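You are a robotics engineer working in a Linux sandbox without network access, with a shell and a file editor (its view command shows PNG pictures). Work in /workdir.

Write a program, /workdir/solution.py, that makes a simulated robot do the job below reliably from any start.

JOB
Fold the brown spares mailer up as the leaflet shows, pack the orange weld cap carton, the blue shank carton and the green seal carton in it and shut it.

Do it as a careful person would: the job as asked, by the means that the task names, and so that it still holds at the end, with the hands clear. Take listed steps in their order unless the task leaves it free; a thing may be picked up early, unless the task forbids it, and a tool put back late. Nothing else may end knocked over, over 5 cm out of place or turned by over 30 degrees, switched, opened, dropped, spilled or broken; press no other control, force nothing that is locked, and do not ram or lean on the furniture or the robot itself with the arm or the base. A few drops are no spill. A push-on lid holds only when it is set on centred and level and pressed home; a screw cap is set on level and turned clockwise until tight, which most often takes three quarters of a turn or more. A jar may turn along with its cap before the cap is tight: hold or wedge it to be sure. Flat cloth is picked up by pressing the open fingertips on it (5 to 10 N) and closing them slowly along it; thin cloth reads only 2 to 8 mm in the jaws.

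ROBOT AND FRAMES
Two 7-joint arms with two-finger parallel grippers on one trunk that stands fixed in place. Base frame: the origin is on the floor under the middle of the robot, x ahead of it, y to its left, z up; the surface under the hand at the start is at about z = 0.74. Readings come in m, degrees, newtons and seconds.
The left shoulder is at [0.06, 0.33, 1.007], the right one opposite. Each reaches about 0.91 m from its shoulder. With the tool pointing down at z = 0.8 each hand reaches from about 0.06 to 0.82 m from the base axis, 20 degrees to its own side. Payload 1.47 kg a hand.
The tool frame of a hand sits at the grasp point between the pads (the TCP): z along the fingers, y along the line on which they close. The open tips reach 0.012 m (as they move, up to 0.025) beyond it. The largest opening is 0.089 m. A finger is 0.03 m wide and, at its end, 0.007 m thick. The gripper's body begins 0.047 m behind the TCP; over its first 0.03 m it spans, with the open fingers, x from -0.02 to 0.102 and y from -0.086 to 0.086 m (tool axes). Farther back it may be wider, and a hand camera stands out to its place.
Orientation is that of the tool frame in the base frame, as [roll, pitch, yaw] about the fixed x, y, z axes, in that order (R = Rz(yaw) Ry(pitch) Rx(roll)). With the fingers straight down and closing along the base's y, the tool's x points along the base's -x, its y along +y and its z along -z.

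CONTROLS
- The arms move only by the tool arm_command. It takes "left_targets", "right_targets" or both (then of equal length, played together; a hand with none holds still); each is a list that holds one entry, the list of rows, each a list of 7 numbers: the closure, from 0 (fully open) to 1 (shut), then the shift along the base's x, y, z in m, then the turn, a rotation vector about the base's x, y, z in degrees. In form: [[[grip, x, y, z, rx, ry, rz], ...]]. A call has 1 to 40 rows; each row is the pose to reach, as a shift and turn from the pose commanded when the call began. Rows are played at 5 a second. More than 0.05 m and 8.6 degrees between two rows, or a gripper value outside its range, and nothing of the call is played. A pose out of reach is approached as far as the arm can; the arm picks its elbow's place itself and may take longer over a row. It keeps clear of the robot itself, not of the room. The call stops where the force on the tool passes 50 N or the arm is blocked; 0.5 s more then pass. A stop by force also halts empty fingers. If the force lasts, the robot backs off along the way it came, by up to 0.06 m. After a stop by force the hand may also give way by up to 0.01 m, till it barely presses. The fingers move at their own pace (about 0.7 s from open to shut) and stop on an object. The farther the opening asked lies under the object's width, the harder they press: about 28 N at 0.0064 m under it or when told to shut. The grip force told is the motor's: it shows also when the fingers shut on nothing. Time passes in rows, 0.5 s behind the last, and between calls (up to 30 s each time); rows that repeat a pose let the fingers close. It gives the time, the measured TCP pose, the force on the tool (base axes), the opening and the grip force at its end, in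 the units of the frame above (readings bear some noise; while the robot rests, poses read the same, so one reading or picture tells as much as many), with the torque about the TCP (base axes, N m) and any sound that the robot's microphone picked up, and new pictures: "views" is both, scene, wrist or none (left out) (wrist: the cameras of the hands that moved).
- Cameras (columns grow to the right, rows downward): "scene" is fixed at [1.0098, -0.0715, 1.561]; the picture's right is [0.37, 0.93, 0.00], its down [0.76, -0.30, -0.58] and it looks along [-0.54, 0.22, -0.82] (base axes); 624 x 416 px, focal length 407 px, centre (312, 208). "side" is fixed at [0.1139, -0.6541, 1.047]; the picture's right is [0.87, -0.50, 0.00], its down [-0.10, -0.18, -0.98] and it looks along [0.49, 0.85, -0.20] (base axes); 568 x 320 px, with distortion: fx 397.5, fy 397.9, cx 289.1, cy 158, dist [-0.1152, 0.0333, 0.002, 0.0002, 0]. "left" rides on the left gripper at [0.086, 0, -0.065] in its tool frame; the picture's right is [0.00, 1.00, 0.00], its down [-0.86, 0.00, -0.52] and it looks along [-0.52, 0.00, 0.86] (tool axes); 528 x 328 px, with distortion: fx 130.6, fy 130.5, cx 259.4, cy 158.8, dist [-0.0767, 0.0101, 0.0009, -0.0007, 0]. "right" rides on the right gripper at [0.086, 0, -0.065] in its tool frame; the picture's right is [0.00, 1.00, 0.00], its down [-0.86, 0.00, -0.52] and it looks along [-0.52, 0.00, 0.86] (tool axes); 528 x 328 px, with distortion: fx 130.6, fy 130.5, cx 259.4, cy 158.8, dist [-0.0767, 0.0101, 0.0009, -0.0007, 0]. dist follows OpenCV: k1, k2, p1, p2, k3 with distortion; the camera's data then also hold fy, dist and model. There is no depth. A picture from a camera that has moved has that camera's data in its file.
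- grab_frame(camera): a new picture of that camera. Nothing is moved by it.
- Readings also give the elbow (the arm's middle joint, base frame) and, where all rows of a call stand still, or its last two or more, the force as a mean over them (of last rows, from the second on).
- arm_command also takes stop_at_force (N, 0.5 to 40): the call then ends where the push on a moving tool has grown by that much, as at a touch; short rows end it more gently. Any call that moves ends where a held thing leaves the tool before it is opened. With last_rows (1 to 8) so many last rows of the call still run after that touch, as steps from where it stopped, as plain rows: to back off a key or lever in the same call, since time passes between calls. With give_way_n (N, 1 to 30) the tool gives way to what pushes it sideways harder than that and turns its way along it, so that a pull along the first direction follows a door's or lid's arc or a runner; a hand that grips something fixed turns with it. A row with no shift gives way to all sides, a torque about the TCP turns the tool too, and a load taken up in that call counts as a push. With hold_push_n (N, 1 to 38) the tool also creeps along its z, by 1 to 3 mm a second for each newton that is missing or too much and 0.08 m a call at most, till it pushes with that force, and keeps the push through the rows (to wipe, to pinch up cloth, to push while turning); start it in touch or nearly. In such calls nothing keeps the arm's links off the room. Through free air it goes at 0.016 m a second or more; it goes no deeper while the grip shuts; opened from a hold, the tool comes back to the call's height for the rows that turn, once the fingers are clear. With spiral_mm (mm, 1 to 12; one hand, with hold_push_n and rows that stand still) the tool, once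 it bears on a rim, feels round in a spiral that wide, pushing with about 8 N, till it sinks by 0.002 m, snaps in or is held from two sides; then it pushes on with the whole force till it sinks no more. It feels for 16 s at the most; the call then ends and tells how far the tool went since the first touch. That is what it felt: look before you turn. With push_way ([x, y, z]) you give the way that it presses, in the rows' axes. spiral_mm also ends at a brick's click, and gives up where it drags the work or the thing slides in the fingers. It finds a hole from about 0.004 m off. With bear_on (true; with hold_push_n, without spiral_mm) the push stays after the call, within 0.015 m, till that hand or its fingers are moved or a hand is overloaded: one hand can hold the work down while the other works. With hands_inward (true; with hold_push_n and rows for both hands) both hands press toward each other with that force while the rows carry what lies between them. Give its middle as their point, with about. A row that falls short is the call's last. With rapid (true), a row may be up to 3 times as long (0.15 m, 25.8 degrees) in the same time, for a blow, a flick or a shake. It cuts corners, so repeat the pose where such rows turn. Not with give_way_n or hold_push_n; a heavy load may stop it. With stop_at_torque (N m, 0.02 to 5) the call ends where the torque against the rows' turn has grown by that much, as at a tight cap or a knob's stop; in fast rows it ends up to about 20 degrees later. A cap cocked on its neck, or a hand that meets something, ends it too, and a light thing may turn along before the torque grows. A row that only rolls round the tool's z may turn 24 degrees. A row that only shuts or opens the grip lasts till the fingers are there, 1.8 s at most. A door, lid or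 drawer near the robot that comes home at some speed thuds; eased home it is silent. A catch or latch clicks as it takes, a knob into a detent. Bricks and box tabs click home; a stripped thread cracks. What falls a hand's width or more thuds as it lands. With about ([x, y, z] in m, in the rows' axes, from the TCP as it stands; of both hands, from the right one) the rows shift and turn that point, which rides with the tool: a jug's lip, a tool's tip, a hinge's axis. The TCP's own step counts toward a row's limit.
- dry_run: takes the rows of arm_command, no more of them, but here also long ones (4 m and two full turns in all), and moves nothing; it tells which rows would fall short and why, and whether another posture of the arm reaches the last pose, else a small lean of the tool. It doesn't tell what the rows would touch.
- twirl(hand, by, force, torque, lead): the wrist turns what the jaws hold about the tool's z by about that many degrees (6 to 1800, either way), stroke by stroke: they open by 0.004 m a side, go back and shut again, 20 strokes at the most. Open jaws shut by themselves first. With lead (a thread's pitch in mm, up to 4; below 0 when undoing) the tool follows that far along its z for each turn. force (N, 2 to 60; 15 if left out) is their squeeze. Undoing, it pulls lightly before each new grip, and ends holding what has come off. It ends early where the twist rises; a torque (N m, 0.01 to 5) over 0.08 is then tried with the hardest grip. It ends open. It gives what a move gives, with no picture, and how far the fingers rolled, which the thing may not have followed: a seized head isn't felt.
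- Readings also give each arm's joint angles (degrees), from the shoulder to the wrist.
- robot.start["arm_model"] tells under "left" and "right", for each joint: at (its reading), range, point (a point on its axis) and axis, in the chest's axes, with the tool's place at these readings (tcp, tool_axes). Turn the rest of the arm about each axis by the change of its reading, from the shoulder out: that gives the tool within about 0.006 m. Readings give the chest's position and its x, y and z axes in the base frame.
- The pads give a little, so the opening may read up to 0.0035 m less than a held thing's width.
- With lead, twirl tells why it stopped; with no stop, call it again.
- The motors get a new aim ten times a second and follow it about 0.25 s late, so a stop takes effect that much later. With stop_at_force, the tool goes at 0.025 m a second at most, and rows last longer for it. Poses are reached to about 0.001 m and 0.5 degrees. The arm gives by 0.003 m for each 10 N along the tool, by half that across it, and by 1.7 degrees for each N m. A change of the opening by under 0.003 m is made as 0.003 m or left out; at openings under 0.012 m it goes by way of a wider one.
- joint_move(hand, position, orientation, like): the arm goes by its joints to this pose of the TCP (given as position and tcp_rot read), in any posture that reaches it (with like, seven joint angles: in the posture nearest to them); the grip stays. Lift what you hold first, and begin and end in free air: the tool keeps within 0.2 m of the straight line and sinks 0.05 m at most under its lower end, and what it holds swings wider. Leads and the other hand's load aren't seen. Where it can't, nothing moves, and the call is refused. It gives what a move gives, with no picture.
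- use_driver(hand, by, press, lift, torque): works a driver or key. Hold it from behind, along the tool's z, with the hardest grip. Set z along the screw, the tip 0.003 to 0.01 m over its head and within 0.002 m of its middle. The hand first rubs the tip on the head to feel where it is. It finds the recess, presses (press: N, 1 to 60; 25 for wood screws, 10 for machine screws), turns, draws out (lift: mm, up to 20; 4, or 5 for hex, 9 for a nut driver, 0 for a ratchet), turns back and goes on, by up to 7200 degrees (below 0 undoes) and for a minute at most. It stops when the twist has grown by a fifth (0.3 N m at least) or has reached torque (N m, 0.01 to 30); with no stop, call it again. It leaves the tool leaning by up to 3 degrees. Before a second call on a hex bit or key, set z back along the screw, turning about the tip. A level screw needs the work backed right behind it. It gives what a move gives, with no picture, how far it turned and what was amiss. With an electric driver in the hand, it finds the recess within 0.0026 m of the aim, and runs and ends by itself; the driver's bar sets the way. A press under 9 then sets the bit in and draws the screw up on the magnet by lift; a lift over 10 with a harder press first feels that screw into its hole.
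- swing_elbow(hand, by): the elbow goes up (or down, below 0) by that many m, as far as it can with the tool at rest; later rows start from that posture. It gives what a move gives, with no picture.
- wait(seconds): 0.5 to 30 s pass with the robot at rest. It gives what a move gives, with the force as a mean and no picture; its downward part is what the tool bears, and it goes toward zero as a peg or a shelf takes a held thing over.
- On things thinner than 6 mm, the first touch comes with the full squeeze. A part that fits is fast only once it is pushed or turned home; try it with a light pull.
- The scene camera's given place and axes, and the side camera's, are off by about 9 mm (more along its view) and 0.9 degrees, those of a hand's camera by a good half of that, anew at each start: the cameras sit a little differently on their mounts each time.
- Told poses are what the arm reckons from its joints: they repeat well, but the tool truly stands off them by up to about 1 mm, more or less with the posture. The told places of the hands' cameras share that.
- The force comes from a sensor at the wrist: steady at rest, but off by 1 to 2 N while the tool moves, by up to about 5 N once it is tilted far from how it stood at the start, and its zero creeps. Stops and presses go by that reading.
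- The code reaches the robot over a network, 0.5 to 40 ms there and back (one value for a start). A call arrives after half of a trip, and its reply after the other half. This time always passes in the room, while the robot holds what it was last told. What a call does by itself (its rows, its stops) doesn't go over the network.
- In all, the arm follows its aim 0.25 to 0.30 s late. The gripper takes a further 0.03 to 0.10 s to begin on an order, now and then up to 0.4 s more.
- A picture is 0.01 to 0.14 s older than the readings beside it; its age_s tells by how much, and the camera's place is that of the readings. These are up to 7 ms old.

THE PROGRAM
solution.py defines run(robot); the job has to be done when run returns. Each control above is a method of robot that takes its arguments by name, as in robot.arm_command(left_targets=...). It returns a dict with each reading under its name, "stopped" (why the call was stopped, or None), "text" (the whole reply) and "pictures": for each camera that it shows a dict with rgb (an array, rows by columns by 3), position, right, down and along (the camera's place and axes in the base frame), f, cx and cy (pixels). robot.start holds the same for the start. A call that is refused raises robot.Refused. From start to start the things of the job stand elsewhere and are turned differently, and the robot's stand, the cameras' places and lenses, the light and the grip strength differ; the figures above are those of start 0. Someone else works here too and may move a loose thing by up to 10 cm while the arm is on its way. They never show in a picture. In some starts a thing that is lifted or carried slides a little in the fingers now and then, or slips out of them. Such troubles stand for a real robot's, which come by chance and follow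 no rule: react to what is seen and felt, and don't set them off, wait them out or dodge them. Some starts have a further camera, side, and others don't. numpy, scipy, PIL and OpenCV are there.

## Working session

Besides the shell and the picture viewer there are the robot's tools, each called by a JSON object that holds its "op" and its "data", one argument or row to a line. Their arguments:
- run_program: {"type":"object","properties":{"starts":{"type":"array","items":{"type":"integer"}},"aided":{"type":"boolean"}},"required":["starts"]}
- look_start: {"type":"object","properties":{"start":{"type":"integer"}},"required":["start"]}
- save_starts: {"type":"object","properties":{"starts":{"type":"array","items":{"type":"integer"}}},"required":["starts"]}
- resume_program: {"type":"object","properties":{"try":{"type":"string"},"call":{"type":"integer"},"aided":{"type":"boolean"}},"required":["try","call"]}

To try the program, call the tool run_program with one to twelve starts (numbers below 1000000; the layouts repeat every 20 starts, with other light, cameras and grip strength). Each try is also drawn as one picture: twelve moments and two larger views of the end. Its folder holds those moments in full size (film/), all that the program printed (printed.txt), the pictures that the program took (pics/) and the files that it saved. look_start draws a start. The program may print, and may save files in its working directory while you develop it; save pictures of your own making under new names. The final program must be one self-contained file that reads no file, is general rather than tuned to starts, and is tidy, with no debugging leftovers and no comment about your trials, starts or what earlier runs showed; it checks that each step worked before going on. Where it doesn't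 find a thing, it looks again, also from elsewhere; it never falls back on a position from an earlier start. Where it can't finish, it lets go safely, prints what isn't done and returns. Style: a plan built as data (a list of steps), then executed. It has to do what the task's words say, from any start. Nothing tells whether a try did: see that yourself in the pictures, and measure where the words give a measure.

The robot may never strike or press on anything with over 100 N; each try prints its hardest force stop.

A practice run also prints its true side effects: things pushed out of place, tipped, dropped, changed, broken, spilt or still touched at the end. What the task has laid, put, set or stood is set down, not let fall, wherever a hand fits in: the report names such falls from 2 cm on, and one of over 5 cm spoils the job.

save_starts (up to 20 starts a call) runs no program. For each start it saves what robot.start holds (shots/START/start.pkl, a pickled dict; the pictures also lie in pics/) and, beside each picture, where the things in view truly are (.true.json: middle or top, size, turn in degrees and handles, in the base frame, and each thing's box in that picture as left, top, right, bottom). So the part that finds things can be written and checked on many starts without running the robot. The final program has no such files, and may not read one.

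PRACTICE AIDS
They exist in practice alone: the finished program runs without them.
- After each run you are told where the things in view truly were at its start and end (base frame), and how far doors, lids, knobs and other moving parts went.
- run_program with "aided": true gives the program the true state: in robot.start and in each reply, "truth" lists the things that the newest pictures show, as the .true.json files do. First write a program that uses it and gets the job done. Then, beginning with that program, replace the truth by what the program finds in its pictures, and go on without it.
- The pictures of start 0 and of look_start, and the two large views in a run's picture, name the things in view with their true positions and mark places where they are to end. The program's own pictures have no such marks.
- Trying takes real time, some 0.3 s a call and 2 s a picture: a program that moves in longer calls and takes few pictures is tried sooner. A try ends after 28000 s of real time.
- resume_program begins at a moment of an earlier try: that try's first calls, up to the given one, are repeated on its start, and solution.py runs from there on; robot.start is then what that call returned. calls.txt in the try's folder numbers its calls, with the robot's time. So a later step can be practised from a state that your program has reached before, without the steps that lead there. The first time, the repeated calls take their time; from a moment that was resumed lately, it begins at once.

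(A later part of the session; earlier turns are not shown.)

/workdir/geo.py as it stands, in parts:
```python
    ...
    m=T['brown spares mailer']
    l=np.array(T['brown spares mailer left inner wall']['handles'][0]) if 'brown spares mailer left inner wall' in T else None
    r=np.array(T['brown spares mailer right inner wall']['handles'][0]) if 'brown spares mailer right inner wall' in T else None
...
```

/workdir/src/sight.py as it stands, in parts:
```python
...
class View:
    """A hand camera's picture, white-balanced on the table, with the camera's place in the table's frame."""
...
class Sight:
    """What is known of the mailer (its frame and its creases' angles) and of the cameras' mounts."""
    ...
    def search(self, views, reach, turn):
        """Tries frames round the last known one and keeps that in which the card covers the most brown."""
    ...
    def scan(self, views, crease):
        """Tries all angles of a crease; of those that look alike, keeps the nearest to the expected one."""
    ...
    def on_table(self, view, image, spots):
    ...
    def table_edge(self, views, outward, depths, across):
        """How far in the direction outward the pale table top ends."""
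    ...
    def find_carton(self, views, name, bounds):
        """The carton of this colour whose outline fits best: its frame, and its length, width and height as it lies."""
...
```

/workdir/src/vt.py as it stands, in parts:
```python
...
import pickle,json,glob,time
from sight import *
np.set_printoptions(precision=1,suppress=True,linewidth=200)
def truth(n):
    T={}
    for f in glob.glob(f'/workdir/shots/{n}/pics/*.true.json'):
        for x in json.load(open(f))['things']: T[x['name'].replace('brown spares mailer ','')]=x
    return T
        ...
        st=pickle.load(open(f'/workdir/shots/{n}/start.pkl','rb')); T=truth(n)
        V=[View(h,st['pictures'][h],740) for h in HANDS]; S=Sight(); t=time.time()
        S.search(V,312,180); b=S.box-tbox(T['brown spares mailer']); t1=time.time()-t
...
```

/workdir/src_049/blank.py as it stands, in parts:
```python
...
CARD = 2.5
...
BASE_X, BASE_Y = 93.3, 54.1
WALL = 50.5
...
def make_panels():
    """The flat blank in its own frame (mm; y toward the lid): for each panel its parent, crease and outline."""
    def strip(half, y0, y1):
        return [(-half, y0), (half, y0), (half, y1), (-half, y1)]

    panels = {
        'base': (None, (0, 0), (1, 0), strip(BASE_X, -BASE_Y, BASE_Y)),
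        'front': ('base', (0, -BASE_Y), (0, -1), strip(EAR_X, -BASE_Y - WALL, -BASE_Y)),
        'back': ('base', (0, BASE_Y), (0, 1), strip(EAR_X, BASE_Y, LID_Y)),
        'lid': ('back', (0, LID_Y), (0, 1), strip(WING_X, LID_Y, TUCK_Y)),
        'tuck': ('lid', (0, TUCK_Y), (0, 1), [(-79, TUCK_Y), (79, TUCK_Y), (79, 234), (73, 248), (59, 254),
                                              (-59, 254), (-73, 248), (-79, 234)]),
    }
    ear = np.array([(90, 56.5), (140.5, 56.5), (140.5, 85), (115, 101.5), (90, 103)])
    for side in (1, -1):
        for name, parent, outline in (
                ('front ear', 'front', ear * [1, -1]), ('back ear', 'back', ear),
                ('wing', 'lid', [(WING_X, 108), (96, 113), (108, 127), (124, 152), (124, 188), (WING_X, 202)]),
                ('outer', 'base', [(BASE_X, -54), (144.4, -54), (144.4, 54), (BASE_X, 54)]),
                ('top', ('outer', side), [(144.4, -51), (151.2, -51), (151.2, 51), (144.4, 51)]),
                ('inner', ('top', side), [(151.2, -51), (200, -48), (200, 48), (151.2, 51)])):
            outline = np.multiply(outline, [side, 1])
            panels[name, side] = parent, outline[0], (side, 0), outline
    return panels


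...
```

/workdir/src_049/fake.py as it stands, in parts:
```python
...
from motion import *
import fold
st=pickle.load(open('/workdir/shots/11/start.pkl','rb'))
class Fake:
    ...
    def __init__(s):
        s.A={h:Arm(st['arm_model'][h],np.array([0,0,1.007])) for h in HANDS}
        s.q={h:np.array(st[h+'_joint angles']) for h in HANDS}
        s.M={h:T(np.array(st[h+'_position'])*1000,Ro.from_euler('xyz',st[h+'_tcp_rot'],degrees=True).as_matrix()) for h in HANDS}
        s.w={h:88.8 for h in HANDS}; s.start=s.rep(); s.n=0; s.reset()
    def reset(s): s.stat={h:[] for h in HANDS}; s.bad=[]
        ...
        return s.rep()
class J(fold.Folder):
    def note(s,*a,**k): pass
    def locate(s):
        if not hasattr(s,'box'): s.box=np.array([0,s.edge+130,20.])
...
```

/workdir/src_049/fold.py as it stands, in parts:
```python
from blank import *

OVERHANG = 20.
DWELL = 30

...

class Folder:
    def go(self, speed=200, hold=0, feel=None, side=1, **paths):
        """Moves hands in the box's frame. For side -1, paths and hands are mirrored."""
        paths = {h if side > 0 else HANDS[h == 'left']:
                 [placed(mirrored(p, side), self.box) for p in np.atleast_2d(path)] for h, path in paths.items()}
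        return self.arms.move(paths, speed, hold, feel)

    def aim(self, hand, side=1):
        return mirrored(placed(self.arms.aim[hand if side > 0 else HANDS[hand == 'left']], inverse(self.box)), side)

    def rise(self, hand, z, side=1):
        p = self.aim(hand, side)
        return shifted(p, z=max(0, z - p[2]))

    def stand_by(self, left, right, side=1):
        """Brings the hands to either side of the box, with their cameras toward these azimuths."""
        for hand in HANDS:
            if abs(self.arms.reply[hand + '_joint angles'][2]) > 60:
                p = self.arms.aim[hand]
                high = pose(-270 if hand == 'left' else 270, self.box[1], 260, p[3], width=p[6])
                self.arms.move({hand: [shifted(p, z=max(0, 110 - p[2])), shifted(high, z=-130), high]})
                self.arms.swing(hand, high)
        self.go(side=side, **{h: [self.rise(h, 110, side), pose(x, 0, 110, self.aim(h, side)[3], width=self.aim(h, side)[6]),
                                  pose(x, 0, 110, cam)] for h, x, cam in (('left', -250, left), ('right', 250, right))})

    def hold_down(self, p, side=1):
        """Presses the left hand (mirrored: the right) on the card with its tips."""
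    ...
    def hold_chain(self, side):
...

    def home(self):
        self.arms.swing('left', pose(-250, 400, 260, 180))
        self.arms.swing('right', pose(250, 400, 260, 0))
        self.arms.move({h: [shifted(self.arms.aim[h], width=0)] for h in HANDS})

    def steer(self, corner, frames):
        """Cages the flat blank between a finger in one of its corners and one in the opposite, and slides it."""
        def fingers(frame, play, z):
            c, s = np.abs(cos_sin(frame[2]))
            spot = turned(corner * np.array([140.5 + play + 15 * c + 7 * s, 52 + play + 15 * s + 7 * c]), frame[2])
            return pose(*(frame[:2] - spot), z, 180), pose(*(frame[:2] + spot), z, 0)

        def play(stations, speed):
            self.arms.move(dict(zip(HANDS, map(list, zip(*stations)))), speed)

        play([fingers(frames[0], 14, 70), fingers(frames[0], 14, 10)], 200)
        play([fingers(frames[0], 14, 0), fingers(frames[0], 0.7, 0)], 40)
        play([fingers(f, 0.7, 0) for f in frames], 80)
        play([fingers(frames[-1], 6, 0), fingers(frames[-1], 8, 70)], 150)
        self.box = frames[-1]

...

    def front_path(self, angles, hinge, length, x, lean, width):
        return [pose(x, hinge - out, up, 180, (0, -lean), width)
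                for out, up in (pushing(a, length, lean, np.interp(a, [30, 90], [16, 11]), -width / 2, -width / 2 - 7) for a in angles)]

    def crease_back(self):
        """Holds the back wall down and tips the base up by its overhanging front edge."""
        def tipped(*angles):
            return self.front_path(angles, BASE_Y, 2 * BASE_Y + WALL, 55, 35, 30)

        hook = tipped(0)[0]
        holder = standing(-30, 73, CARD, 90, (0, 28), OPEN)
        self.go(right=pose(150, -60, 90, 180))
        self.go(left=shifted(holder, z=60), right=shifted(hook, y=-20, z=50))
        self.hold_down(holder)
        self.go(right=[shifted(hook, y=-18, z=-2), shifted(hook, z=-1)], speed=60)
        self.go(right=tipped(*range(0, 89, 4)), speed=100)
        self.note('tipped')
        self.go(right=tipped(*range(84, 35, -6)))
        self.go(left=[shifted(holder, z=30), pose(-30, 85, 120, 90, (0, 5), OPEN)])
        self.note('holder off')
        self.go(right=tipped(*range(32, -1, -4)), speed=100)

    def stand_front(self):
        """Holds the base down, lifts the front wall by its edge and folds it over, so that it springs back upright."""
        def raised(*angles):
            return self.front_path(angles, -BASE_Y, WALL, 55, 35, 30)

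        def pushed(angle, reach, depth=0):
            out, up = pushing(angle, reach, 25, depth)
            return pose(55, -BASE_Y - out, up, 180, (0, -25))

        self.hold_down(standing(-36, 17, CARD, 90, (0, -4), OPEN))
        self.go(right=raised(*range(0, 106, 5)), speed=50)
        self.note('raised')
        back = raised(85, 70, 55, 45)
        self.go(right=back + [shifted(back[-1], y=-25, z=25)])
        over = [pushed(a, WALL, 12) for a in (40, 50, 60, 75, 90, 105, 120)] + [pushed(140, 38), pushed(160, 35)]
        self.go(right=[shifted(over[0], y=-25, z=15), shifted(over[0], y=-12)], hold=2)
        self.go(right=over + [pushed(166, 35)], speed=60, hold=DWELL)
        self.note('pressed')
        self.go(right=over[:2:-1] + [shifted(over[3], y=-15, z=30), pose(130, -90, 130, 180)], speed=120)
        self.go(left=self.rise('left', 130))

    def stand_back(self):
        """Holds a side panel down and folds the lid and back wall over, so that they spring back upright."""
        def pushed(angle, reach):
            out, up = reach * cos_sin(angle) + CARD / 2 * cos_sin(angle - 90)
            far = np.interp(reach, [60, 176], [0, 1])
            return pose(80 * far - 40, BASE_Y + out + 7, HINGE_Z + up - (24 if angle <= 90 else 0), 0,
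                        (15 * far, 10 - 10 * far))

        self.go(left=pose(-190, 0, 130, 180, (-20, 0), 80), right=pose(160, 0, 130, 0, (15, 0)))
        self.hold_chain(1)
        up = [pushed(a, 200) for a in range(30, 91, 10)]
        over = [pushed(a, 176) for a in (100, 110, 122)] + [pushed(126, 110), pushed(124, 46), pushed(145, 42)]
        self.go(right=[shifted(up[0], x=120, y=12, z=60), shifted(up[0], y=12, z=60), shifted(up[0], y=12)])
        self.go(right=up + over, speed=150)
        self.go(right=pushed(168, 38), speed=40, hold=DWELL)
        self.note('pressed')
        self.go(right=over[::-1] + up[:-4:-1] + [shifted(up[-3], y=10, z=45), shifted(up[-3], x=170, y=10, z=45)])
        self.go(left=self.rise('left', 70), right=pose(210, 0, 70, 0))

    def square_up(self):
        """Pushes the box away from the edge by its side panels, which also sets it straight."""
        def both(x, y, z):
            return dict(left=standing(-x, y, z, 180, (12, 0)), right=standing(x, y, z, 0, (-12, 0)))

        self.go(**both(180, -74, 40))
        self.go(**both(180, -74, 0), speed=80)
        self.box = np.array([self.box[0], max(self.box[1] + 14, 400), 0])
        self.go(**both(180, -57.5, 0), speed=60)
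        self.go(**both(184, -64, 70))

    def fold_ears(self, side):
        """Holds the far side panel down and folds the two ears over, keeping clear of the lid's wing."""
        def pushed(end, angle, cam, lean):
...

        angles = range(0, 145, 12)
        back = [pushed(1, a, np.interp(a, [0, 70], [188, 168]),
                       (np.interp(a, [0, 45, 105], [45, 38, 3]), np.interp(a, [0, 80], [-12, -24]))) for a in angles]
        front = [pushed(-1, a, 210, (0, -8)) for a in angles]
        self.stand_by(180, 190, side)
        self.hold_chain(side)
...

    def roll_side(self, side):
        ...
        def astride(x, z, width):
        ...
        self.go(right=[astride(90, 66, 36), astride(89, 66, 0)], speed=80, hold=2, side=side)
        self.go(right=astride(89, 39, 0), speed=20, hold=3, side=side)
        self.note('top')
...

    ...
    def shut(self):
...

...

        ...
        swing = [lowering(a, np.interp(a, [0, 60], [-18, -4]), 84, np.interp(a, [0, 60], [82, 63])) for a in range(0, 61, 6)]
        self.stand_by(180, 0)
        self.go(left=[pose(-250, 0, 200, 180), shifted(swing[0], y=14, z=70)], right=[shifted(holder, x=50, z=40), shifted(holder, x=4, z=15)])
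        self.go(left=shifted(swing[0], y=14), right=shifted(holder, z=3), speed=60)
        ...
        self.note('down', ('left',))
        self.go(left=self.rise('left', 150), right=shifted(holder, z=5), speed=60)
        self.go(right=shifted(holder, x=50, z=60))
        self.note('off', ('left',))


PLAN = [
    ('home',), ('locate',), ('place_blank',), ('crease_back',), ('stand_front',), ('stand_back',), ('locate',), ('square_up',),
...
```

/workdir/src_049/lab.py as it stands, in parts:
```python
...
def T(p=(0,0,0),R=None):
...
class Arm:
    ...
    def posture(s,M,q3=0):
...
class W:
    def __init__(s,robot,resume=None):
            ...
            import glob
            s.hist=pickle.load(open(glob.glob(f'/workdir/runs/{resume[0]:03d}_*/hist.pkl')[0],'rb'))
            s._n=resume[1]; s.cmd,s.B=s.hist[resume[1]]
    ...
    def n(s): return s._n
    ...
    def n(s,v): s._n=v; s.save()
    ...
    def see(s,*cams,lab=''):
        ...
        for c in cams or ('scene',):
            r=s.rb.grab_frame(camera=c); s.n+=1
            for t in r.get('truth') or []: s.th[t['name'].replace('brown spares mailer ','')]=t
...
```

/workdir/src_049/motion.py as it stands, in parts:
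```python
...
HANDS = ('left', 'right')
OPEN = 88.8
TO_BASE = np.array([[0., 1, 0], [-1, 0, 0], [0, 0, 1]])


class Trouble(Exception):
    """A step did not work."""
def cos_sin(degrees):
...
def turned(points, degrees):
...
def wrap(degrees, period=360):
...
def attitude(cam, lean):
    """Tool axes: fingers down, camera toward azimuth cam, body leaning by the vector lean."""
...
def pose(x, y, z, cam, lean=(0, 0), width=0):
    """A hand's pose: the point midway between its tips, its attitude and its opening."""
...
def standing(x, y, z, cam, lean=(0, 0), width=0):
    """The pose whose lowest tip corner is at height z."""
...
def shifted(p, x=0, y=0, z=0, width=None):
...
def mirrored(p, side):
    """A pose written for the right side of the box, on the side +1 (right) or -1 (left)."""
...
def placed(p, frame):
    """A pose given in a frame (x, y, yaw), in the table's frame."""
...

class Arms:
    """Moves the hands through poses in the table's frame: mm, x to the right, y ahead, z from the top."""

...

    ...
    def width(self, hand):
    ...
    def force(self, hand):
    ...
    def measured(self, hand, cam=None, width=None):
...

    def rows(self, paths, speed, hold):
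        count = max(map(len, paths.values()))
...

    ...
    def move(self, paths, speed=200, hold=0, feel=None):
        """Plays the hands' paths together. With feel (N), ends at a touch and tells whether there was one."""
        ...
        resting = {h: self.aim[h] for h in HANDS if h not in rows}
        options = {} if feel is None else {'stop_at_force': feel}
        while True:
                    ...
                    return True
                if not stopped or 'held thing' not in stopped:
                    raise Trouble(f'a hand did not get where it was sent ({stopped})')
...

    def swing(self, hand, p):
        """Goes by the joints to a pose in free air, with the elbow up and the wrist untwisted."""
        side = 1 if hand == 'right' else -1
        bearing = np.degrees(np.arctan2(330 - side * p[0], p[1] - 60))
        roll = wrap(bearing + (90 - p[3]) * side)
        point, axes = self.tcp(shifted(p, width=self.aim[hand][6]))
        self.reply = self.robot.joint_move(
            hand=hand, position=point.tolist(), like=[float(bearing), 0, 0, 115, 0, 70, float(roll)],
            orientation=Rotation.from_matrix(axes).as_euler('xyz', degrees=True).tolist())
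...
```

```bash
cd /workdir/src; python3 - <<'E'
s=open('fold.py').read()
# strip placement/home/plan from fold.py
i=s.index("    def home(self):"); j=s.index("    def front_path")
s=s[:i]+s[j:]
s=s[:s.index("PLAN = [")].rstrip()+"\n"
s=s.replace("from blank import *\n\nOVERHANG = 20.\n","from sight import *\n\n")
s=s.replace("""class Folder:
""","""class Folder:
    \"\"\"The hands' work on the card, written in the mailer's own frame.\"\"\"

    def __init__(self, robot):
        self.robot, self.arms, self.sight = robot, Arms(robot), Sight()

""")
s=s.replace("self.box = np.array([self.box[0], max","self.sight.box = np.array([self.box[0], max").replace("self.box","self.sight.box")
s=s.replace("""        back = [pushed(1, a, np.interp(a, [0, 70], [188, 168]),
                       (np.interp(a, [0, 45, 105], [45, 38, 3]), np.interp(a, [0, 80], [-12, -24]))) for a in angles]
        front = [pushed(-1, a, 210, (0, -8)) for a in angles]
        self.stand_by(180, 190, side)""","""        back = [pushed(1, a, 8, (34, np.interp(a, [0, 110], [0, -28]))) for a in angles]
        front = [pushed(-1, a, 25, (4, -4)) for a in angles]
        self.stand_by(180, 8, side)""")
s=s.replace("""                                  pose(x, 0, 110, cam)] for h, x, cam in (('left', -250, left), ('right', 250, right))})
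""","""                                  pose(x, 0, 110, cam)] for h, x, cam in (('left', -250, left), ('right', 250, right))})
        self.arms.take_stock()
""")
s=s.replace("""        self.go(right=pose(150, -60, 90, 180))
        self.go(left=shifted(holder, z=60), right=shifted(hook, y=-20, z=50))
        self.hold_down(holder)
        self.go(right=[shifted(hook, y=-18, z=-2), shifted(hook, z=-1)], speed=60)
""","""        self.hook_under(holder, hook)
""").replace("""        self.go(right=tipped(*range(32, -1, -4)), speed=100)
""","""        self.go(right=tipped(*range(32, -1, -4)) + [shifted(hook, y=-18, z=-2), shifted(hook, y=-24, z=50)], speed=100)
""").replace("""        self.hold_down(standing(-36, 17, CARD, 90, (0, -4), OPEN))
""","""        self.hook_under(standing(-36, 17, CARD, 90, (0, -4), OPEN), raised(0)[0])
""").replace("""    def crease_back(self):""","""    def hook_under(self, holder, hook):
        \"\"\"The left hand holds the card down, the right gets a finger under the edge that overhangs the table.\"\"\"
        self.stand_by(90, 180)
        self.go(left=shifted(holder, z=70), right=[pose(150, -60, 90, 180), shifted(hook, y=-20, z=50)])
        self.hold_down(holder)
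        self.go(right=[shifted(hook, y=-18, z=-2), shifted(hook, z=-1)], speed=60)

    def crease_back(self):""")
s=s.replace("""        self.go(left=pose(-190, 0, 130, 180, (-20, 0), 80), right=pose(160, 0, 130, 0, (15, 0)))
        self.hold_chain(1)""","""        self.stand_by(180, 0)
        self.hold_chain(1)""")
s=s.replace("""        self.go(**both(180, -74, 40))""","""        self.stand_by(180, 0)
        self.go(**both(180, -74, 40))""")
s=s.replace("""self.go(right=astride(89, 39, 0), speed=20, hold=3, side=side)""","""self.go(right=astride(89, 36, 0), speed=20, hold=3, side=side)""")
s=s.replace("""        self.go(left=self.rise('left', 150), right=shifted(holder, z=5), speed=60)
        self.go(right=shifted(holder, x=50, z=60))
        self.note('off', ('left',))
""","""        self.go(left=self.rise('left', 120), speed=60)
        self.go(right=[shifted(holder, z=5), shifted(holder, x=50, z=60)], speed=60)
""")
open('fold.py','w').write(s)
s=open('motion.py').read()
s=s.replace('''    def rows(self, paths''','''    def take_stock(self):
        """In free air: where a hand is not at the pose that it was sent to, goes on from where it is."""
        for hand in HANDS:
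            seen = self.measured(hand, width=self.aim[hand][6])
            if np.abs(seen - self.aim[hand]).max() > 2.5:
                self.aim[hand] = seen

    def rows(self, paths''')
s=s.replace('''        side = 1 if hand == 'right' else -1
        bearing = np.degrees(np.arctan2(330 - side * p[0], p[1] - 60))
        roll = wrap(bearing + (90 - p[3]) * side)
''','''        bearing, roll = bearing_and_roll(hand, p)
''').replace("70, float(roll)]","70, float(wrap(roll))]")
s=s.replace('''class Arms:''','''def bearing_and_roll(hand, p):
    """The angles of the arm's first and last joint with the elbow up and the hand upright at p."""
    side = 1 if hand == 'right' else -1
    bearing = np.degrees(np.arctan2(SHOULDER[0] - side * p[0], p[1] - SHOULDER[1]))
    return bearing, bearing + (90 - p[3]) * side


class Arms:''').replace("OPEN = 88.8\n","OPEN = 88.8\nSHOULDER = np.array([330, 60])\n")
open('motion.py','w').write(s)
E
cat > job.py <<'E'
from collections import namedtuple

from fold import *

OVERHANG = 20.
WORK_X = -20.
MIDDLE = np.array([0, 44])
SLOTS = {'blue': (0, -15), 'green': (35, 25), 'orange': (-33, 25)}
LOOSE = ['front', 'back', 'lid', 'tuck'] + [(name, side) for name in ('wing', 'front ear', 'back ear') for side in (1, -1)]


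def middle(frame):
    """The point about which the flat blank turns in the least room."""
    return frame[:2] + turned(MIDDLE, frame[2])


def footprint(frame, size):
    return turned(rim(CORNERS[[0, 2, 6, 4], :2] * size[:2], 12), frame[2]) + frame[:2]


def gap(points, others):
    return np.linalg.norm(points[:, None] - others, axis=2).min(initial=1000)


class Job(Folder):
    """Finds the things, brings the blank to the table's edge and carries the cartons."""

    def __init__(self, robot):
        super().__init__(robot)
        self.cartons = {}
        self.edge = self.right_end = None

    def views(self, hands=HANDS):
        return [View(h, self.robot.grab_frame(camera=h)['pictures'][h], self.arms.top) for h in hands]

    def either_side(self, x, y, z, out, cam=0, lean=0):
        """Brings the open hands to either side of a point and takes their pictures."""
        paths = {}
        for hand, side in zip(HANDS, (-1, 1)):
            p, q = self.arms.aim[hand], shifted(mirrored(pose(out, y, z, cam, (lean, 0), OPEN), side), x=x)
            high = max(p[2], z)
            paths[hand] = [shifted(p, z=high - p[2]), shifted(q, z=high - z), q]
        self.arms.move(paths)
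        self.arms.take_stock()
        return self.views()

    def overview(self):
        return self.either_side(0, 480, 260, 270, 90) + self.either_side(0, 400, 260, 270)

    def over_blank(self, cam=0):
        x, y = middle(self.sight.box)
        return self.either_side(x, np.clip(y, 330, self.edge + 250), 120, 160, cam, 10 * (cam == 0))

    def survey(self):
        """Finds the blank from high up, and the height of the table by touch."""
        for hand, side in sorted(zip(HANDS, (-1, 1)), key=lambda pair: -pair[1] * self.arms.aim[pair[0]][0]):
            self.arms.swing(hand, mirrored(pose(270, 400, 260, 0), side))
        views = self.overview()
        self.sight.search(views, 300, 180)
        if self.sight.fit(views, calibrate=True) < .6:
            raise Trouble('the blank is not to be seen')
        self.find_table(views)
        touch = pose(*self.sight.box[:2], 0, 0)
        self.arms.move({'right': [shifted(touch, z=200), shifted(touch, z=45)]})
        view, = self.views(['right'])
        on_card = self.sight.on_table(view, view.brown, np.array([[touch[:2]]])).item() > .5
        if not self.arms.move({'right': [shifted(touch, z=-30)]}, speed=15, feel=4):
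            raise Trouble('the table is not to be felt')
        self.arms.top += self.arms.aim['right'][2] - CARD * on_card
        self.arms.aim = {h: self.arms.measured(h) for h in HANDS}
        return abs(self.arms.top - 740) < 15

    def find_table(self, views):
        front = self.sight.table_edge(views, (0, -1), np.arange(-480., -150), np.arange(-400., 300, 5))
        if front is None:
            raise Trouble("the table's edge is not to be seen")
        self.edge = -front
        self.right_end = self.sight.table_edge(views, (1, 0), np.arange(250., 700), self.edge + np.arange(10., 350, 5)) or 500

    def calibrate(self):
        """Finds how the cameras sit on the hands from views of the blank, and then the table's edge and the cartons."""
        high = self.overview()
        self.sight.search(high, 120, 36)
        low = self.over_blank(90) + self.over_blank()
        if self.sight.fit(high + low, calibrate=True, reaches=(8, 8, 5, 3, 2, 2)) < .8:
            return False
        self.find_table(high + low)
        return all(self.spot(high + low, name) for name in CARTONS)

    def spot(self, views, name, near=None):
        """Looks for a carton in these views, on the whole table or near a point."""
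        bounds = ([-620, self.edge - 10], [self.right_end + 10, self.edge + 480]) if near is None else (near - 125, near + 125)
        found = self.sight.find_carton(views, name, bounds)
        if found is None or found[0] > 9:
            return False
        frame, size = found[1:]
        before = self.cartons.get(name, [frame])[0][2]
        self.cartons[name] = np.array([*frame[:2], before + wrap(frame[2] - before, 180)]), size
        return True

    def look(self, creases=()):
        """Finds the mailer again from close by and measures its creases, these over their whole range."""
        flat = not self.sight.angles
        for attempt in range(4):
            box, angles = self.sight.box, dict(self.sight.angles)
            if attempt == 2:
                self.sight.search(self.overview(), 200, 180 if flat else 45)
            views = self.over_blank() if flat else self.beside_box()
            for reach, turn in ((0, 0), (120, 36)):
                self.sight.angles = dict(angles)
                self.sight.search(views, reach, turn)
                for crease in creases:
                    self.sight.scan(views, crease)
                share = self.sight.fit(views, () if flat else LOOSE)
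                if share > .7:
                    break
            self.looked(views, share)
            if share > .7 and np.hypot(*(self.sight.box - box)[:2]) < 30:
                return views
        raise Trouble('the mailer is not to be seen')

    def beside_box(self):
        if max(abs(self.aim(h)[0]) < 150 or abs(self.aim(h)[3] - cam) > 40 for h, cam in zip(HANDS, (180, 0))):
            self.stand_by(180, 0)
        x, y, _ = self.sight.box
        return self.either_side(x, max(y - 45, 300), 110, 165, 0, 10)

    def in_the_way(self, points):
        """Whether one of these points lies where the blank will pass or the hands will work."""
        way = np.linspace(middle(self.sight.box), self.turning_point(), 12)
        return gap(points, way) < 245 or np.abs(points[:, 0] - WORK_X).min() < 270

    def turning_point(self):
        return np.array([WORK_X, max(self.edge + 150, 360)])

    def others(self, name):
        return np.vstack([footprint(*carton) for other, carton in self.cartons.items() if other != name])

    def misplaced(self, name):
        """Whether a carton is in the way, or is not easy to take where it lies."""
        frame, size = self.cartons[name]
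        points = footprint(frame, size)
        return (self.in_the_way(points) or gap(points, self.others(name)) < 35 or frame[1] > self.edge + 300
                or np.hypot(abs(frame[0]) - SHOULDER[0], frame[1] - SHOULDER[1]) > 570)

    def hand_for(self, name):
        return HANDS[int(self.cartons[name][0][0] > self.sight.box[0])]

    def grip(self, name, turn, lean=0):
        """The pose that holds a carton, with the camera turned so far from its long side."""
        frame, size = self.cartons[name]
        span = size[0] if turn % 180 else size[1]
        return placed(pose(0, 0, max(size[2] - 13, 10), turn, lean * cos_sin(turn), span), frame)

    def take(self, name, hand, turn, lean=0):
        """Looks at a carton from just above, grips it lightly and lifts it. Returns the pose that held it."""
        for _ in range(4):
            grip, now = self.grip(name, turn, lean), self.arms.aim[hand]
            self.arms.move({hand: [shifted(now, z=max(0, 110 - now[2])), np.r_[grip[:2], 120, now[3:6], OPEN],
                                   shifted(grip, z=65, width=OPEN)]})
            if not self.spot(self.views([hand]), name, grip[:2]):
                self.spot(self.overview(), name)
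                raise Trouble(f'the {name} carton is not where it was')
            self.spotted(name)
            if np.abs(self.grip(name, turn, lean) - grip).max() < 7:
                break
        grip = self.grip(name, turn, lean)
        wide, tight = grip[6] + 16, grip[6] - 2
        self.arms.move({hand: [shifted(grip, z=24, width=wide)]}, speed=80)
        if self.arms.move({hand: [shifted(grip, width=wide)]}, feel=5):
            raise Trouble(f'a finger met something at the {name} carton')
        self.arms.move({hand: [shifted(grip, width=tight)]}, hold=3)
        self.note('gripped', (hand,))
        self.carry(name, hand, [shifted(grip, z=36, width=tight)])
        return shifted(grip, width=tight)

    def carry(self, name, hand, path):
        self.arms.move({hand: path}, speed=120)
        if self.arms.reply[hand + '_grip_force'] < 4:
            raise Trouble(f'the {name} carton is not in the hand')

    def put(self, name, hand, place):
        """Lowers the carton till it touches, lets go, and looks at it."""
        self.carry(name, hand, [shifted(place, z=14)])
        self.arms.move({hand: [shifted(place, z=-1.5)]}, speed=15, feel=3)
        self.note('put', (hand,))
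        free = shifted(self.arms.aim[hand], z=1.5, width=place[6] + 11)
        self.arms.move({hand: [shifted(free, width=place[6]), free]}, hold=2)
        self.arms.move({hand: [shifted(free, z=70)]}, speed=80)
        self.arms.take_stock()
        self.spot(self.views([hand]), name, place[:2])
        self.spotted(name)

    def park(self, name):
        """Sets a carton down on the nearest free spot at the side of the table."""
        def awkward(turn):
            grip = self.grip(name, turn)
            fingers = grip[:2] + turned([(x, y * (grip[6] / 2 + 14)) for x in (-15, 15) for y in (-1, 1)], grip[3])
            return (abs(bearing_and_roll(hand, grip)[1]) + 500 * (gap(fingers, self.others(name)) < 14)
                    + 3 * max(0, grip[1] + 112 * cos_sin(grip[3])[1] - self.edge - 390))

        hand = self.hand_for(name)
        frame, size = self.cartons[name]
        spots = [np.array([x, self.edge + y, 90]) for y in range(80, 290, 25)
                 for x in (range(-440, -300, 20) if hand == 'left' else range(260, int(self.right_end) - 35, 10))]
        spots = [s for s in spots if not self.in_the_way(footprint(s, size + 30)) and s[1] < 560
                 and gap(footprint(s, size), self.others(name)) > 55]
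        if not spots:
            raise Trouble(f'there is no room for the {name} carton')
        spot = min(spots, key=lambda s: np.hypot(*(s - frame)[:2]))
        self.either_side(0, 400, 130, 300)
        turn = min(range(-360, 450, 180 if size[0] > 70 else 90), key=awkward)
        grip = self.take(name, hand, turn)
        place = np.r_[spot[:2], grip[2], 90 + wrap(turn, 180), grip[4:]]
        self.carry(name, hand, [shifted(place, z=36)])
        self.put(name, hand, place)

    def clear_way(self):
        """Moves the cartons that are in the way aside."""
        for _ in range(5):
            names = [name for name in CARTONS if self.misplaced(name)]
            if not names:
                return True
            self.park(names[0])
        return False

    def slide(self, corner, frames):
        """Cages the flat blank between a finger in one of its corners and one in the opposite, and slides it."""
        def fingers(frame, play, z):
            c, s = np.abs(cos_sin(frame[2]))
            spot = turned(corner * np.array([140.5 + play + 15 * c + 7 * s, 52 + play + 15 * s + 7 * c]), frame[2])
            return pose(*(frame[:2] - spot), z, 180), pose(*(frame[:2] + spot), z, 0)

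        def play(stations, speed, feel=None):
            return self.arms.move(dict(zip(HANDS, map(list, zip(*stations)))), speed, feel=feel)

        play([fingers(frames[0], 12, 100), fingers(frames[0], 12, 32)], 200)
        if play([fingers(frames[0], 12, 5)], 25, feel=5):
            raise Trouble('a finger met something beside the blank')
        play([fingers(frames[0], 12, .3), fingers(frames[0], .7, .3)], 40)
        play([fingers(f, .7, .3) for f in frames], 80)
        play([fingers(frames[-1], 6, .3), fingers(frames[-1], 8, 70)], 150)
        self.sight.box = frames[-1]

    def place_blank(self):
        """Turns and slides the blank till its front wall overhangs the table's edge."""
        def stroke(diagonal):
            line = wrap(yaw + 21 * diagonal, 180)
            end = np.clip(0, yaw - line - 75, yaw - line + 75)
            return abs(line) > 80, abs(end), abs(line), end, diagonal

        goal = np.array([WORK_X, self.edge + BASE_Y + WALL - OVERHANG, 0])
        for _ in range(6):
            views = self.look()
            yaw = self.sight.box[2]
            if np.all(np.abs(self.sight.box - goal) < [15, 2.5, 1.5]):
                return True
            for name in CARTONS:
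                self.spot(views, name, self.cartons[name][0][:2]) if self.in_the_way(self.cartons[name][0][None, :2]) else None
            if any(map(self.misplaced, CARTONS)):
                self.clear_way()
                continue
            end, diagonal = min(map(stroke, (1, -1)))[3:]
            corner = np.array([1, diagonal]) * np.sign(cos_sin(yaw + 21 * diagonal)[0])
            centre = self.turning_point() if abs(yaw) > 15 else middle(goal)
            turning = [np.array([*(centre - turned(MIDDLE, a)), a]) for a in np.linspace(yaw, end, int(abs(yaw - end) / 5) + 2)]
            self.slide(corner, [self.sight.box] + turning + [goal] * int(end == 0))
        return False

    def pack(self, name):
        """Lays a carton in its place in the box, with the hand leaning away from the lid."""
        hand = self.hand_for(name)
        side = 1 if hand == 'right' else -1
        frame, size = self.cartons[name]
        across = size[0] > 70
        turn = wrap(frame[2] - 90 * across, 180) + 90 - frame[2]
        self.stand_by(180, 0)
        grip = self.take(name, hand, round(turn), 0 if across else 20)
        cam, lean = (0, (0, -9)) if across else (270, (0, -20))
        slot = pose(side * SLOTS[name][0], SLOTS[name][1], CARD + grip[2] + 2 * across, cam, lean, grip[6])
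        outside = pose(200, -25, grip[2] + 40, cam * 2 / 3, (-20 * (not across), 0), grip[6])
        over = [shifted(outside, x=-30, z=26), np.r_[slot[0], -15, slot[2] + 62, slot[3:]], shifted(slot, z=62)]
        outside, slot, *over = [placed(mirrored(p, side), self.sight.box) for p in (outside, slot, *over)]
        self.carry(name, hand, [np.r_[grip[:2], outside[2:]], outside] + over)
        self.put(name, hand, slot)
        self.go(**{hand: [shifted(self.aim(hand), y=-30, z=20), shifted(self.aim(hand), x=side * 150, y=-40, z=20)]})
        return self.packed(name)

    def packed(self, name):
        frame, size = self.cartons[name]
        points = turned(footprint(frame, size) - self.sight.box[:2], -self.sight.box[2])
        return size[2] < 45 and np.all(np.abs(points - [0, 4]) < [76, 45])

    def let_go(self):
        """Opens the fingers a little and draws the hands back along their length."""
        self.arms.aim = {h: self.arms.measured(h) for h in HANDS}
        loose = {h: shifted(p, width=min(OPEN, p[6] + 12)) for h, p in self.arms.aim.items()}
        self.arms.move({h: [p] for h, p in loose.items()}, hold=2)
        self.arms.move({h: [shifted(p, *attitude(p[3], p[4:6])[:, 2] * -70 * (p[2] < 200))] for h, p in loose.items()}, speed=60)

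    def carry_out(self, step):
        """Does a step and checks it, again if need be. Tells whether it worked."""
        for _ in range(3):
            try:
                worked = step.action(self, *step.args) is not False
                if step.creases is not None:
                    self.sight.angles.update({crease: aim for crease, (aim, _, _) in step.creases.items()})
                    self.look(step.creases)
                    worked &= all(low <= self.sight.angles[c] <= high for c, (_, low, high) in step.creases.items())
                if worked:
                    return True
            except (Trouble, self.robot.Refused) as trouble:
                print(f'{step.what}: {trouble}')
                self.let_go()
        return False


Step = namedtuple('Step', 'what action args creases', defaults=((), None))
SIDES = {'right': 1, 'left': -1}

PLAN = [
    Step('find the blank and the table', Job.survey),
    Step('calibrate the cameras and find the cartons', Job.calibrate),
    Step("bring the blank to the table's edge", Job.place_blank),
    Step('crease the back wall', Job.crease_back, (), {'back': (48, 25, 110)}),
    Step('stand the front wall up', Job.stand_front, (), {'front': (85, 70, 105)}),
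    Step('stand the back wall up', Job.stand_back, (), {'back': (85, 70, 105)}),
    Step('push the box away from the edge', Job.square_up, (), {}),
    *[Step(f'fold the {word} ears in', Job.fold_ears, (side,),
           {('front ear', side): (85, 60, 130), ('back ear', side): (85, 60, 130)}) for word, side in SIDES.items()],
    *[Step(f'roll the {word} side wall over its ears', Job.roll_side, (side,),
           {('outer', side): (90, 80, 100), ('top', side): (92, 0, 180), ('inner', side): (87, 0, 180)}) for word, side in reversed(SIDES.items())],
    *[Step(f'pack the {name} carton', Job.pack, (name,), {}) for name in CARTONS],
    Step('fold the tuck flap', Job.fold_tuck, (), {'tuck': (80, 70, 100)}),
    *[Step(f'fold the {word} wing', Job.fold_wing, (side,), {('wing', side): (90, 84, 104)}) for word, side in SIDES.items()],
    Step('shut the lid', Job.shut, (), {'lid': (90, 85, 100)}),
]
E
cat > dev.py <<'E'
import sys,os,glob,pickle,builtins,traceback
import numpy as np
from motion import *
import job,fold
np.set_printoptions(precision=1,suppress=True,linewidth=200)
_f=open('log.txt','a')
def print(*a): builtins.print(*a,file=_f,flush=True)
job.print=print
NM={'blue':'blue shank carton','green':'green seal carton','orange':'orange weld cap carton'}
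def key(n):
    w=n.split(); sd={'left':-1,'right':1}.get(w[0])
    if not sd: return w[0]
    return {'wall top':'top','inner wall':'inner','outer wall':'outer','lid wing':'wing'}.get(' '.join(w[1:]),' '.join(w[1:])),sd
def ab(k): return k if isinstance(k,str) else 'lr'[k[1]>0]+''.join(x[0] for x in k[0].split())
def tb(m): return np.array([-m['centre'][1]*1000,m['centre'][0]*1000,wrap(m['yaw']+90)])
class Rb:
    def __init__(s,rb,n): s.rb=rb; s.n=n; s.start=rb.start; s.Refused=rb.Refused; s.truth={}; s.take(rb.start)
    def take(s,r):
        for t in r.get('truth') or []: s.truth[t['name'].replace('brown spares mailer ','')]=t
    def __getattr__(s,k):
        def f(**kw):
            s.n+=1; r=getattr(s.rb,k)(**kw)
            if k=='grab_frame': s.take(r)
            if r.get('heard'): print('  heard',s.n,r['heard'])
            for l in r['text'].split('\n'):
                if 'short' in l: print('  !',s.n,l[:200])
            if r.get('stopped') and not ('held thing' in r['stopped'] and 'pack' not in s.what and 'bring' not in s.what) and not 'stop_at_force' in kw: print('  stop',s.n,r['stopped'][:90])
            return r
        return f
class Dev(job.Job):
    loud=()
    def views(s,hands=HANDS):
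        s.robot.truth={}; return super().views(hands)
    def tang(s): return {key(n):t['now'] for n,t in s.robot.truth.items() if 'now' in t}
    def looked(s,views,q):
        m=s.robot.truth.get('brown spares mailer'); T=s.tang(); S=s.sight; A=S.angles
        ks=[k for k in job.PANELS if k!='base' and (abs(T.get(k,0))>2 or abs(A.get(k,0))>2) and not (k[0] in('outer','top','inner','front ear','back ear') and s.k>10)]
        o=' '.join(f"{ab(k)}={A.get(k,0):.0f}"+(f"/{T[k]:.0f}" if k in T else '') for k in ks)
        print(f'[{s.robot.n}] look q={q:.2f}',S.box,f"err{np.r_[(S.box-tb(m))[:2],wrap(S.box[2]-tb(m)[2])]}" if m else '',o, *[f'{h[0]}q3={s.arms.reply[h+"_joint angles"][2]:.0f}' for h in HANDS if abs(s.arms.reply[h+"_joint angles"][2])>45])
        pickle.dump((views,s.sight,s.robot.truth),open(f'look{s.robot.n}.pkl','wb')) if s.keep else None
    def spotted(s,name):
        t=s.robot.truth.get(NM[name]); f,size=s.cartons[name]
        print(f'[{s.robot.n}] spot',name,f,size if tuple(size)!=job.CARTONS[name] else '',f"err{np.r_[(f-tb(t))[:2],wrap(f[2]-tb(t)[2],180)]}" if t else '')
    def note(s,lab,cams=None):
        if not (s.loud is True or lab in s.loud or s.step in s.loud): return
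        A=s.arms; o=''
        if s.aided:
            s.views(cams or (('right',) if s.side>0 else ('left',))); m=s.robot.truth.get('brown spares mailer')
            if m: o=f"d{tb(m)-s.sight.box} t{m['tilt']} "
            o+=' '.join(f'{ab(k)}={v:.0f}' for k,v in s.tang().items() if abs(v)>1.5 and not (k[0] in('outer','top','inner') and s.k>10))
        print(f'[{s.robot.n}]',lab,o,'|',*[f"{h[0]} e{A.measured(h,width=A.aim[h][6])[:3]-A.aim[h][:3]} F{A.force(h)} w{A.width(h):.1f}/{A.reply[h+'_grip_force']:.0f}" for h in HANDS])
def main(robot,resume=None,stop=99,only=None,**kw):
    rb=Rb(robot,0); j=Dev(rb); k0=0; hist={}; j.keep=False
    if resume:
        hist=pickle.load(open(glob.glob(f'/workdir/runs/{resume[0]:03d}_*/hist.pkl')[0],'rb')); k0=resume[1]
        rb.n,a,d=hist[k0]; j.__dict__.update(d); j.arms.__dict__.update(a)
    j.__dict__.update(kw); j.aided=bool(rb.truth) or bool(resume)
    for k in list(only or range(k0,len(job.PLAN)))+[99]:
        hist[k]=pickle.loads(pickle.dumps((rb.n,{a:b for a,b in j.arms.__dict__.items() if a in('aim','top')},{a:b for a,b in j.__dict__.items() if a not in('robot','arms','loud','keep')})))
        pickle.dump(hist,open('hist.pkl','wb'))
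        if k>=stop or k==99: print(f'== stop {k} @{rb.n}'); break
        st=job.PLAN[k]; rb.what=st.what; print(f'== {k} {st.action.__name__} {st.args or ""} @{rb.n}')
        j.k=k; j.step=st.action.__name__; j.side=st.args[0] if st.args and st.args[0] in (1,-1) else 1
        try: ok=j.carry_out(st)
        except Exception: print(traceback.format_exc(-3)[-700:]); return
        if k==0: print(' top',round(j.arms.top,1))
        if k==1: print(' edge',round(j.edge,1),round(j.right_end),*j.sight.mounts.values()); j.looked([],0); [j.spotted(n) for n in j.cartons]
        if not ok: print('FAILED',st.what); return
E
cat > ../L <<'E'
#!/bin/bash
# L [count] [grep -v pattern]
for d in $(ls -d /workdir/runs/* | tail -${1:-1}); do echo "#### $(basename $d)"; sed 's/  */ /g; s/\[ /[/g; s/ \]/]/g' $d/log.txt | grep -Ev "${2:-XXXX}"; done
E
python3 - <<'E'
s=open('/workdir/src/fake.py').read()
i=s.index("class J(")
s=s[:i].replace("import fold","import job")+'''class J(job.Job):
    def note(s,*a,**k): pass
    def spotted(s,*a): pass
    def views(s,hands=HANDS): return []
    def spot(s,*a): return True
    def carry(s,name,hand,path): s.arms.move({hand:path})
    def look(s,*a): s.beside_box()
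if __name__=='__main__':
    want=sys.argv[1:]
    for edge in (187,387):
        f=Fake(); j=J(f); j.edge=edge; j.sight.box=np.array([-20,edge+84.6,0])
        for h,sd in zip(HANDS,(-1,1)): j.arms.swing(h,mirrored(pose(270,400,260,0),sd))
        j.cartons={'blue':(np.array([320,edge+100.,90]),np.array((105,28,26))),'green':(np.array([-340,edge+80.,5]),np.array((48,38,20))),'orange':(np.array([-420,edge+180.,80]),np.array((56,38,26)))}
        for st in job.PLAN[3:]:
            name=st.action.__name__
            for h in HANDS: f.q[h]=f.A[h].posture(f.M[h]) if f.A[h].posture(f.M[h]) is not None else f.q[h]
            f.reset(); st.action(j,*st.args); j.look()
            o=' '.join(f"{h[0]}: q4 {Q[:,3].min():.0f}..{Q[:,3].max():.0f} q5 {Q[:,4].min():.0f}..{Q[:,4].max():.0f} q6 {Q[:,5].min():.0f}..{Q[:,5].max():.0f} q7 {Q[:,6].min():.0f}..{Q[:,6].max():.0f}" for h in HANDS for Q in [np.array(f.stat[h])] if len(Q))
            if not want or name in want or f.bad: print(edge,name,*st.args,o,'BAD %d'%len(f.bad) if f.bad else '',f.bad[:1] or '')
'''
open('/workdir/src/fake.py','w').write(s)
E
python3 fake.py
```

```text
187 crease_back l: q4 120..173 q5 -0..19 q6 43..72 q7 16..107 r: q4 134..174 q5 -70..13 q6 36..72 q7 -65..115  
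187 stand_front l: q4 150..173 q5 -11..13 q6 15..58 q7 16..107 r: q4 157..171 q5 -70..13 q6 25..58 q7 -65..115  
187 stand_back l: q4 167..178 q5 -0..71 q6 18..58 q7 53..107 r: q4 115..170 q5 -0..21 q6 38..60 q7 94..136  
187 square_up l: q4 152..176 q5 -20..14 q6 32..58 q7 101..152 r: q4 148..171 q5 -18..14 q6 33..55 q7 107..156  
187 fold_ears 1 l: q4 150..158 q5 0..54 q6 24..46 q7 57..101 r: q4 132..169 q5 -0..150 q6 19..47 q7 -29..107  
187 fold_ears -1 l: q4 133..173 q5 0..142 q6 19..50 q7 -26..101 r: q4 148..155 q5 -0..56 q6 22..46 q7 61..107  
187 roll_side -1 l: q4 142..158 q5 -7..63 q6 23..54 q7 -168..101 r: q4 140..155 q5 -15..14 q6 17..46 q7 -164..107  
187 roll_side 1 l: q4 145..158 q5 -14..14 q6 16..46 q7 -170..101 r: q4 137..155 q5 -8..69 q6 25..51 q7 -166..107  
187 pack blue l: q4 150..158 q5 0..14 q6 40..46 q7 100..101 r: q4 131..177 q5 -16..14 q6 26..56 q7 2..153  
187 pack green l: q4 132..175 q5 -45..14 q6 20..60 q7 -170..101 r: q4 148..155 q5 -0..14 q6 38..46 q7 106..107  
187 pack orange l: q4 141..167 q5 -52..25 q6 15..52 q7 -163..101 r: q4 148..155 q5 -0..14 q6 38..46 q7 106..107  
187 fold_tuck l: q4 138..158 q5 0..72 q6 40..63 q7 45..101 r: q4 95..155 q5 -41..14 q6 32..72 q7 -74..107  
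187 fold_wing 1 l: q4 150..162 q5 0..54 q6 8..46 q7 84..111 r: q4 120..155 q5 -0..113 q6 28..58 q7 31..121  
187 fold_wing -1 l: q4 122..158 q5 -0..106 q6 32..60 q7 32..115 r: q4 148..157 q5 -0..49 q6 7..46 q7 93..117  
187 shut l: q4 94..158 q5 -38..14 q6 26..84 q7 100..173 r: q4 146..155 q5 -0..65 q6 29..46 q7 60..107  Traceback (most recent call last):
  File "/workdir/src/fake.py", line 50, in <module>
    f=Fake(); j=J(f); j.edge=edge; j.sight.box=np.array([-20,edge+84.6,0])
  File "/workdir/src/fake.py", line 11, in __init__
    s.A={h:Arm(st['arm_model'][h],np.array([0,0,1.007])) for h in HANDS}
               ~~^^^^^^^^^^^^^
TypeError: tuple indices must be integers or slices, not str
```

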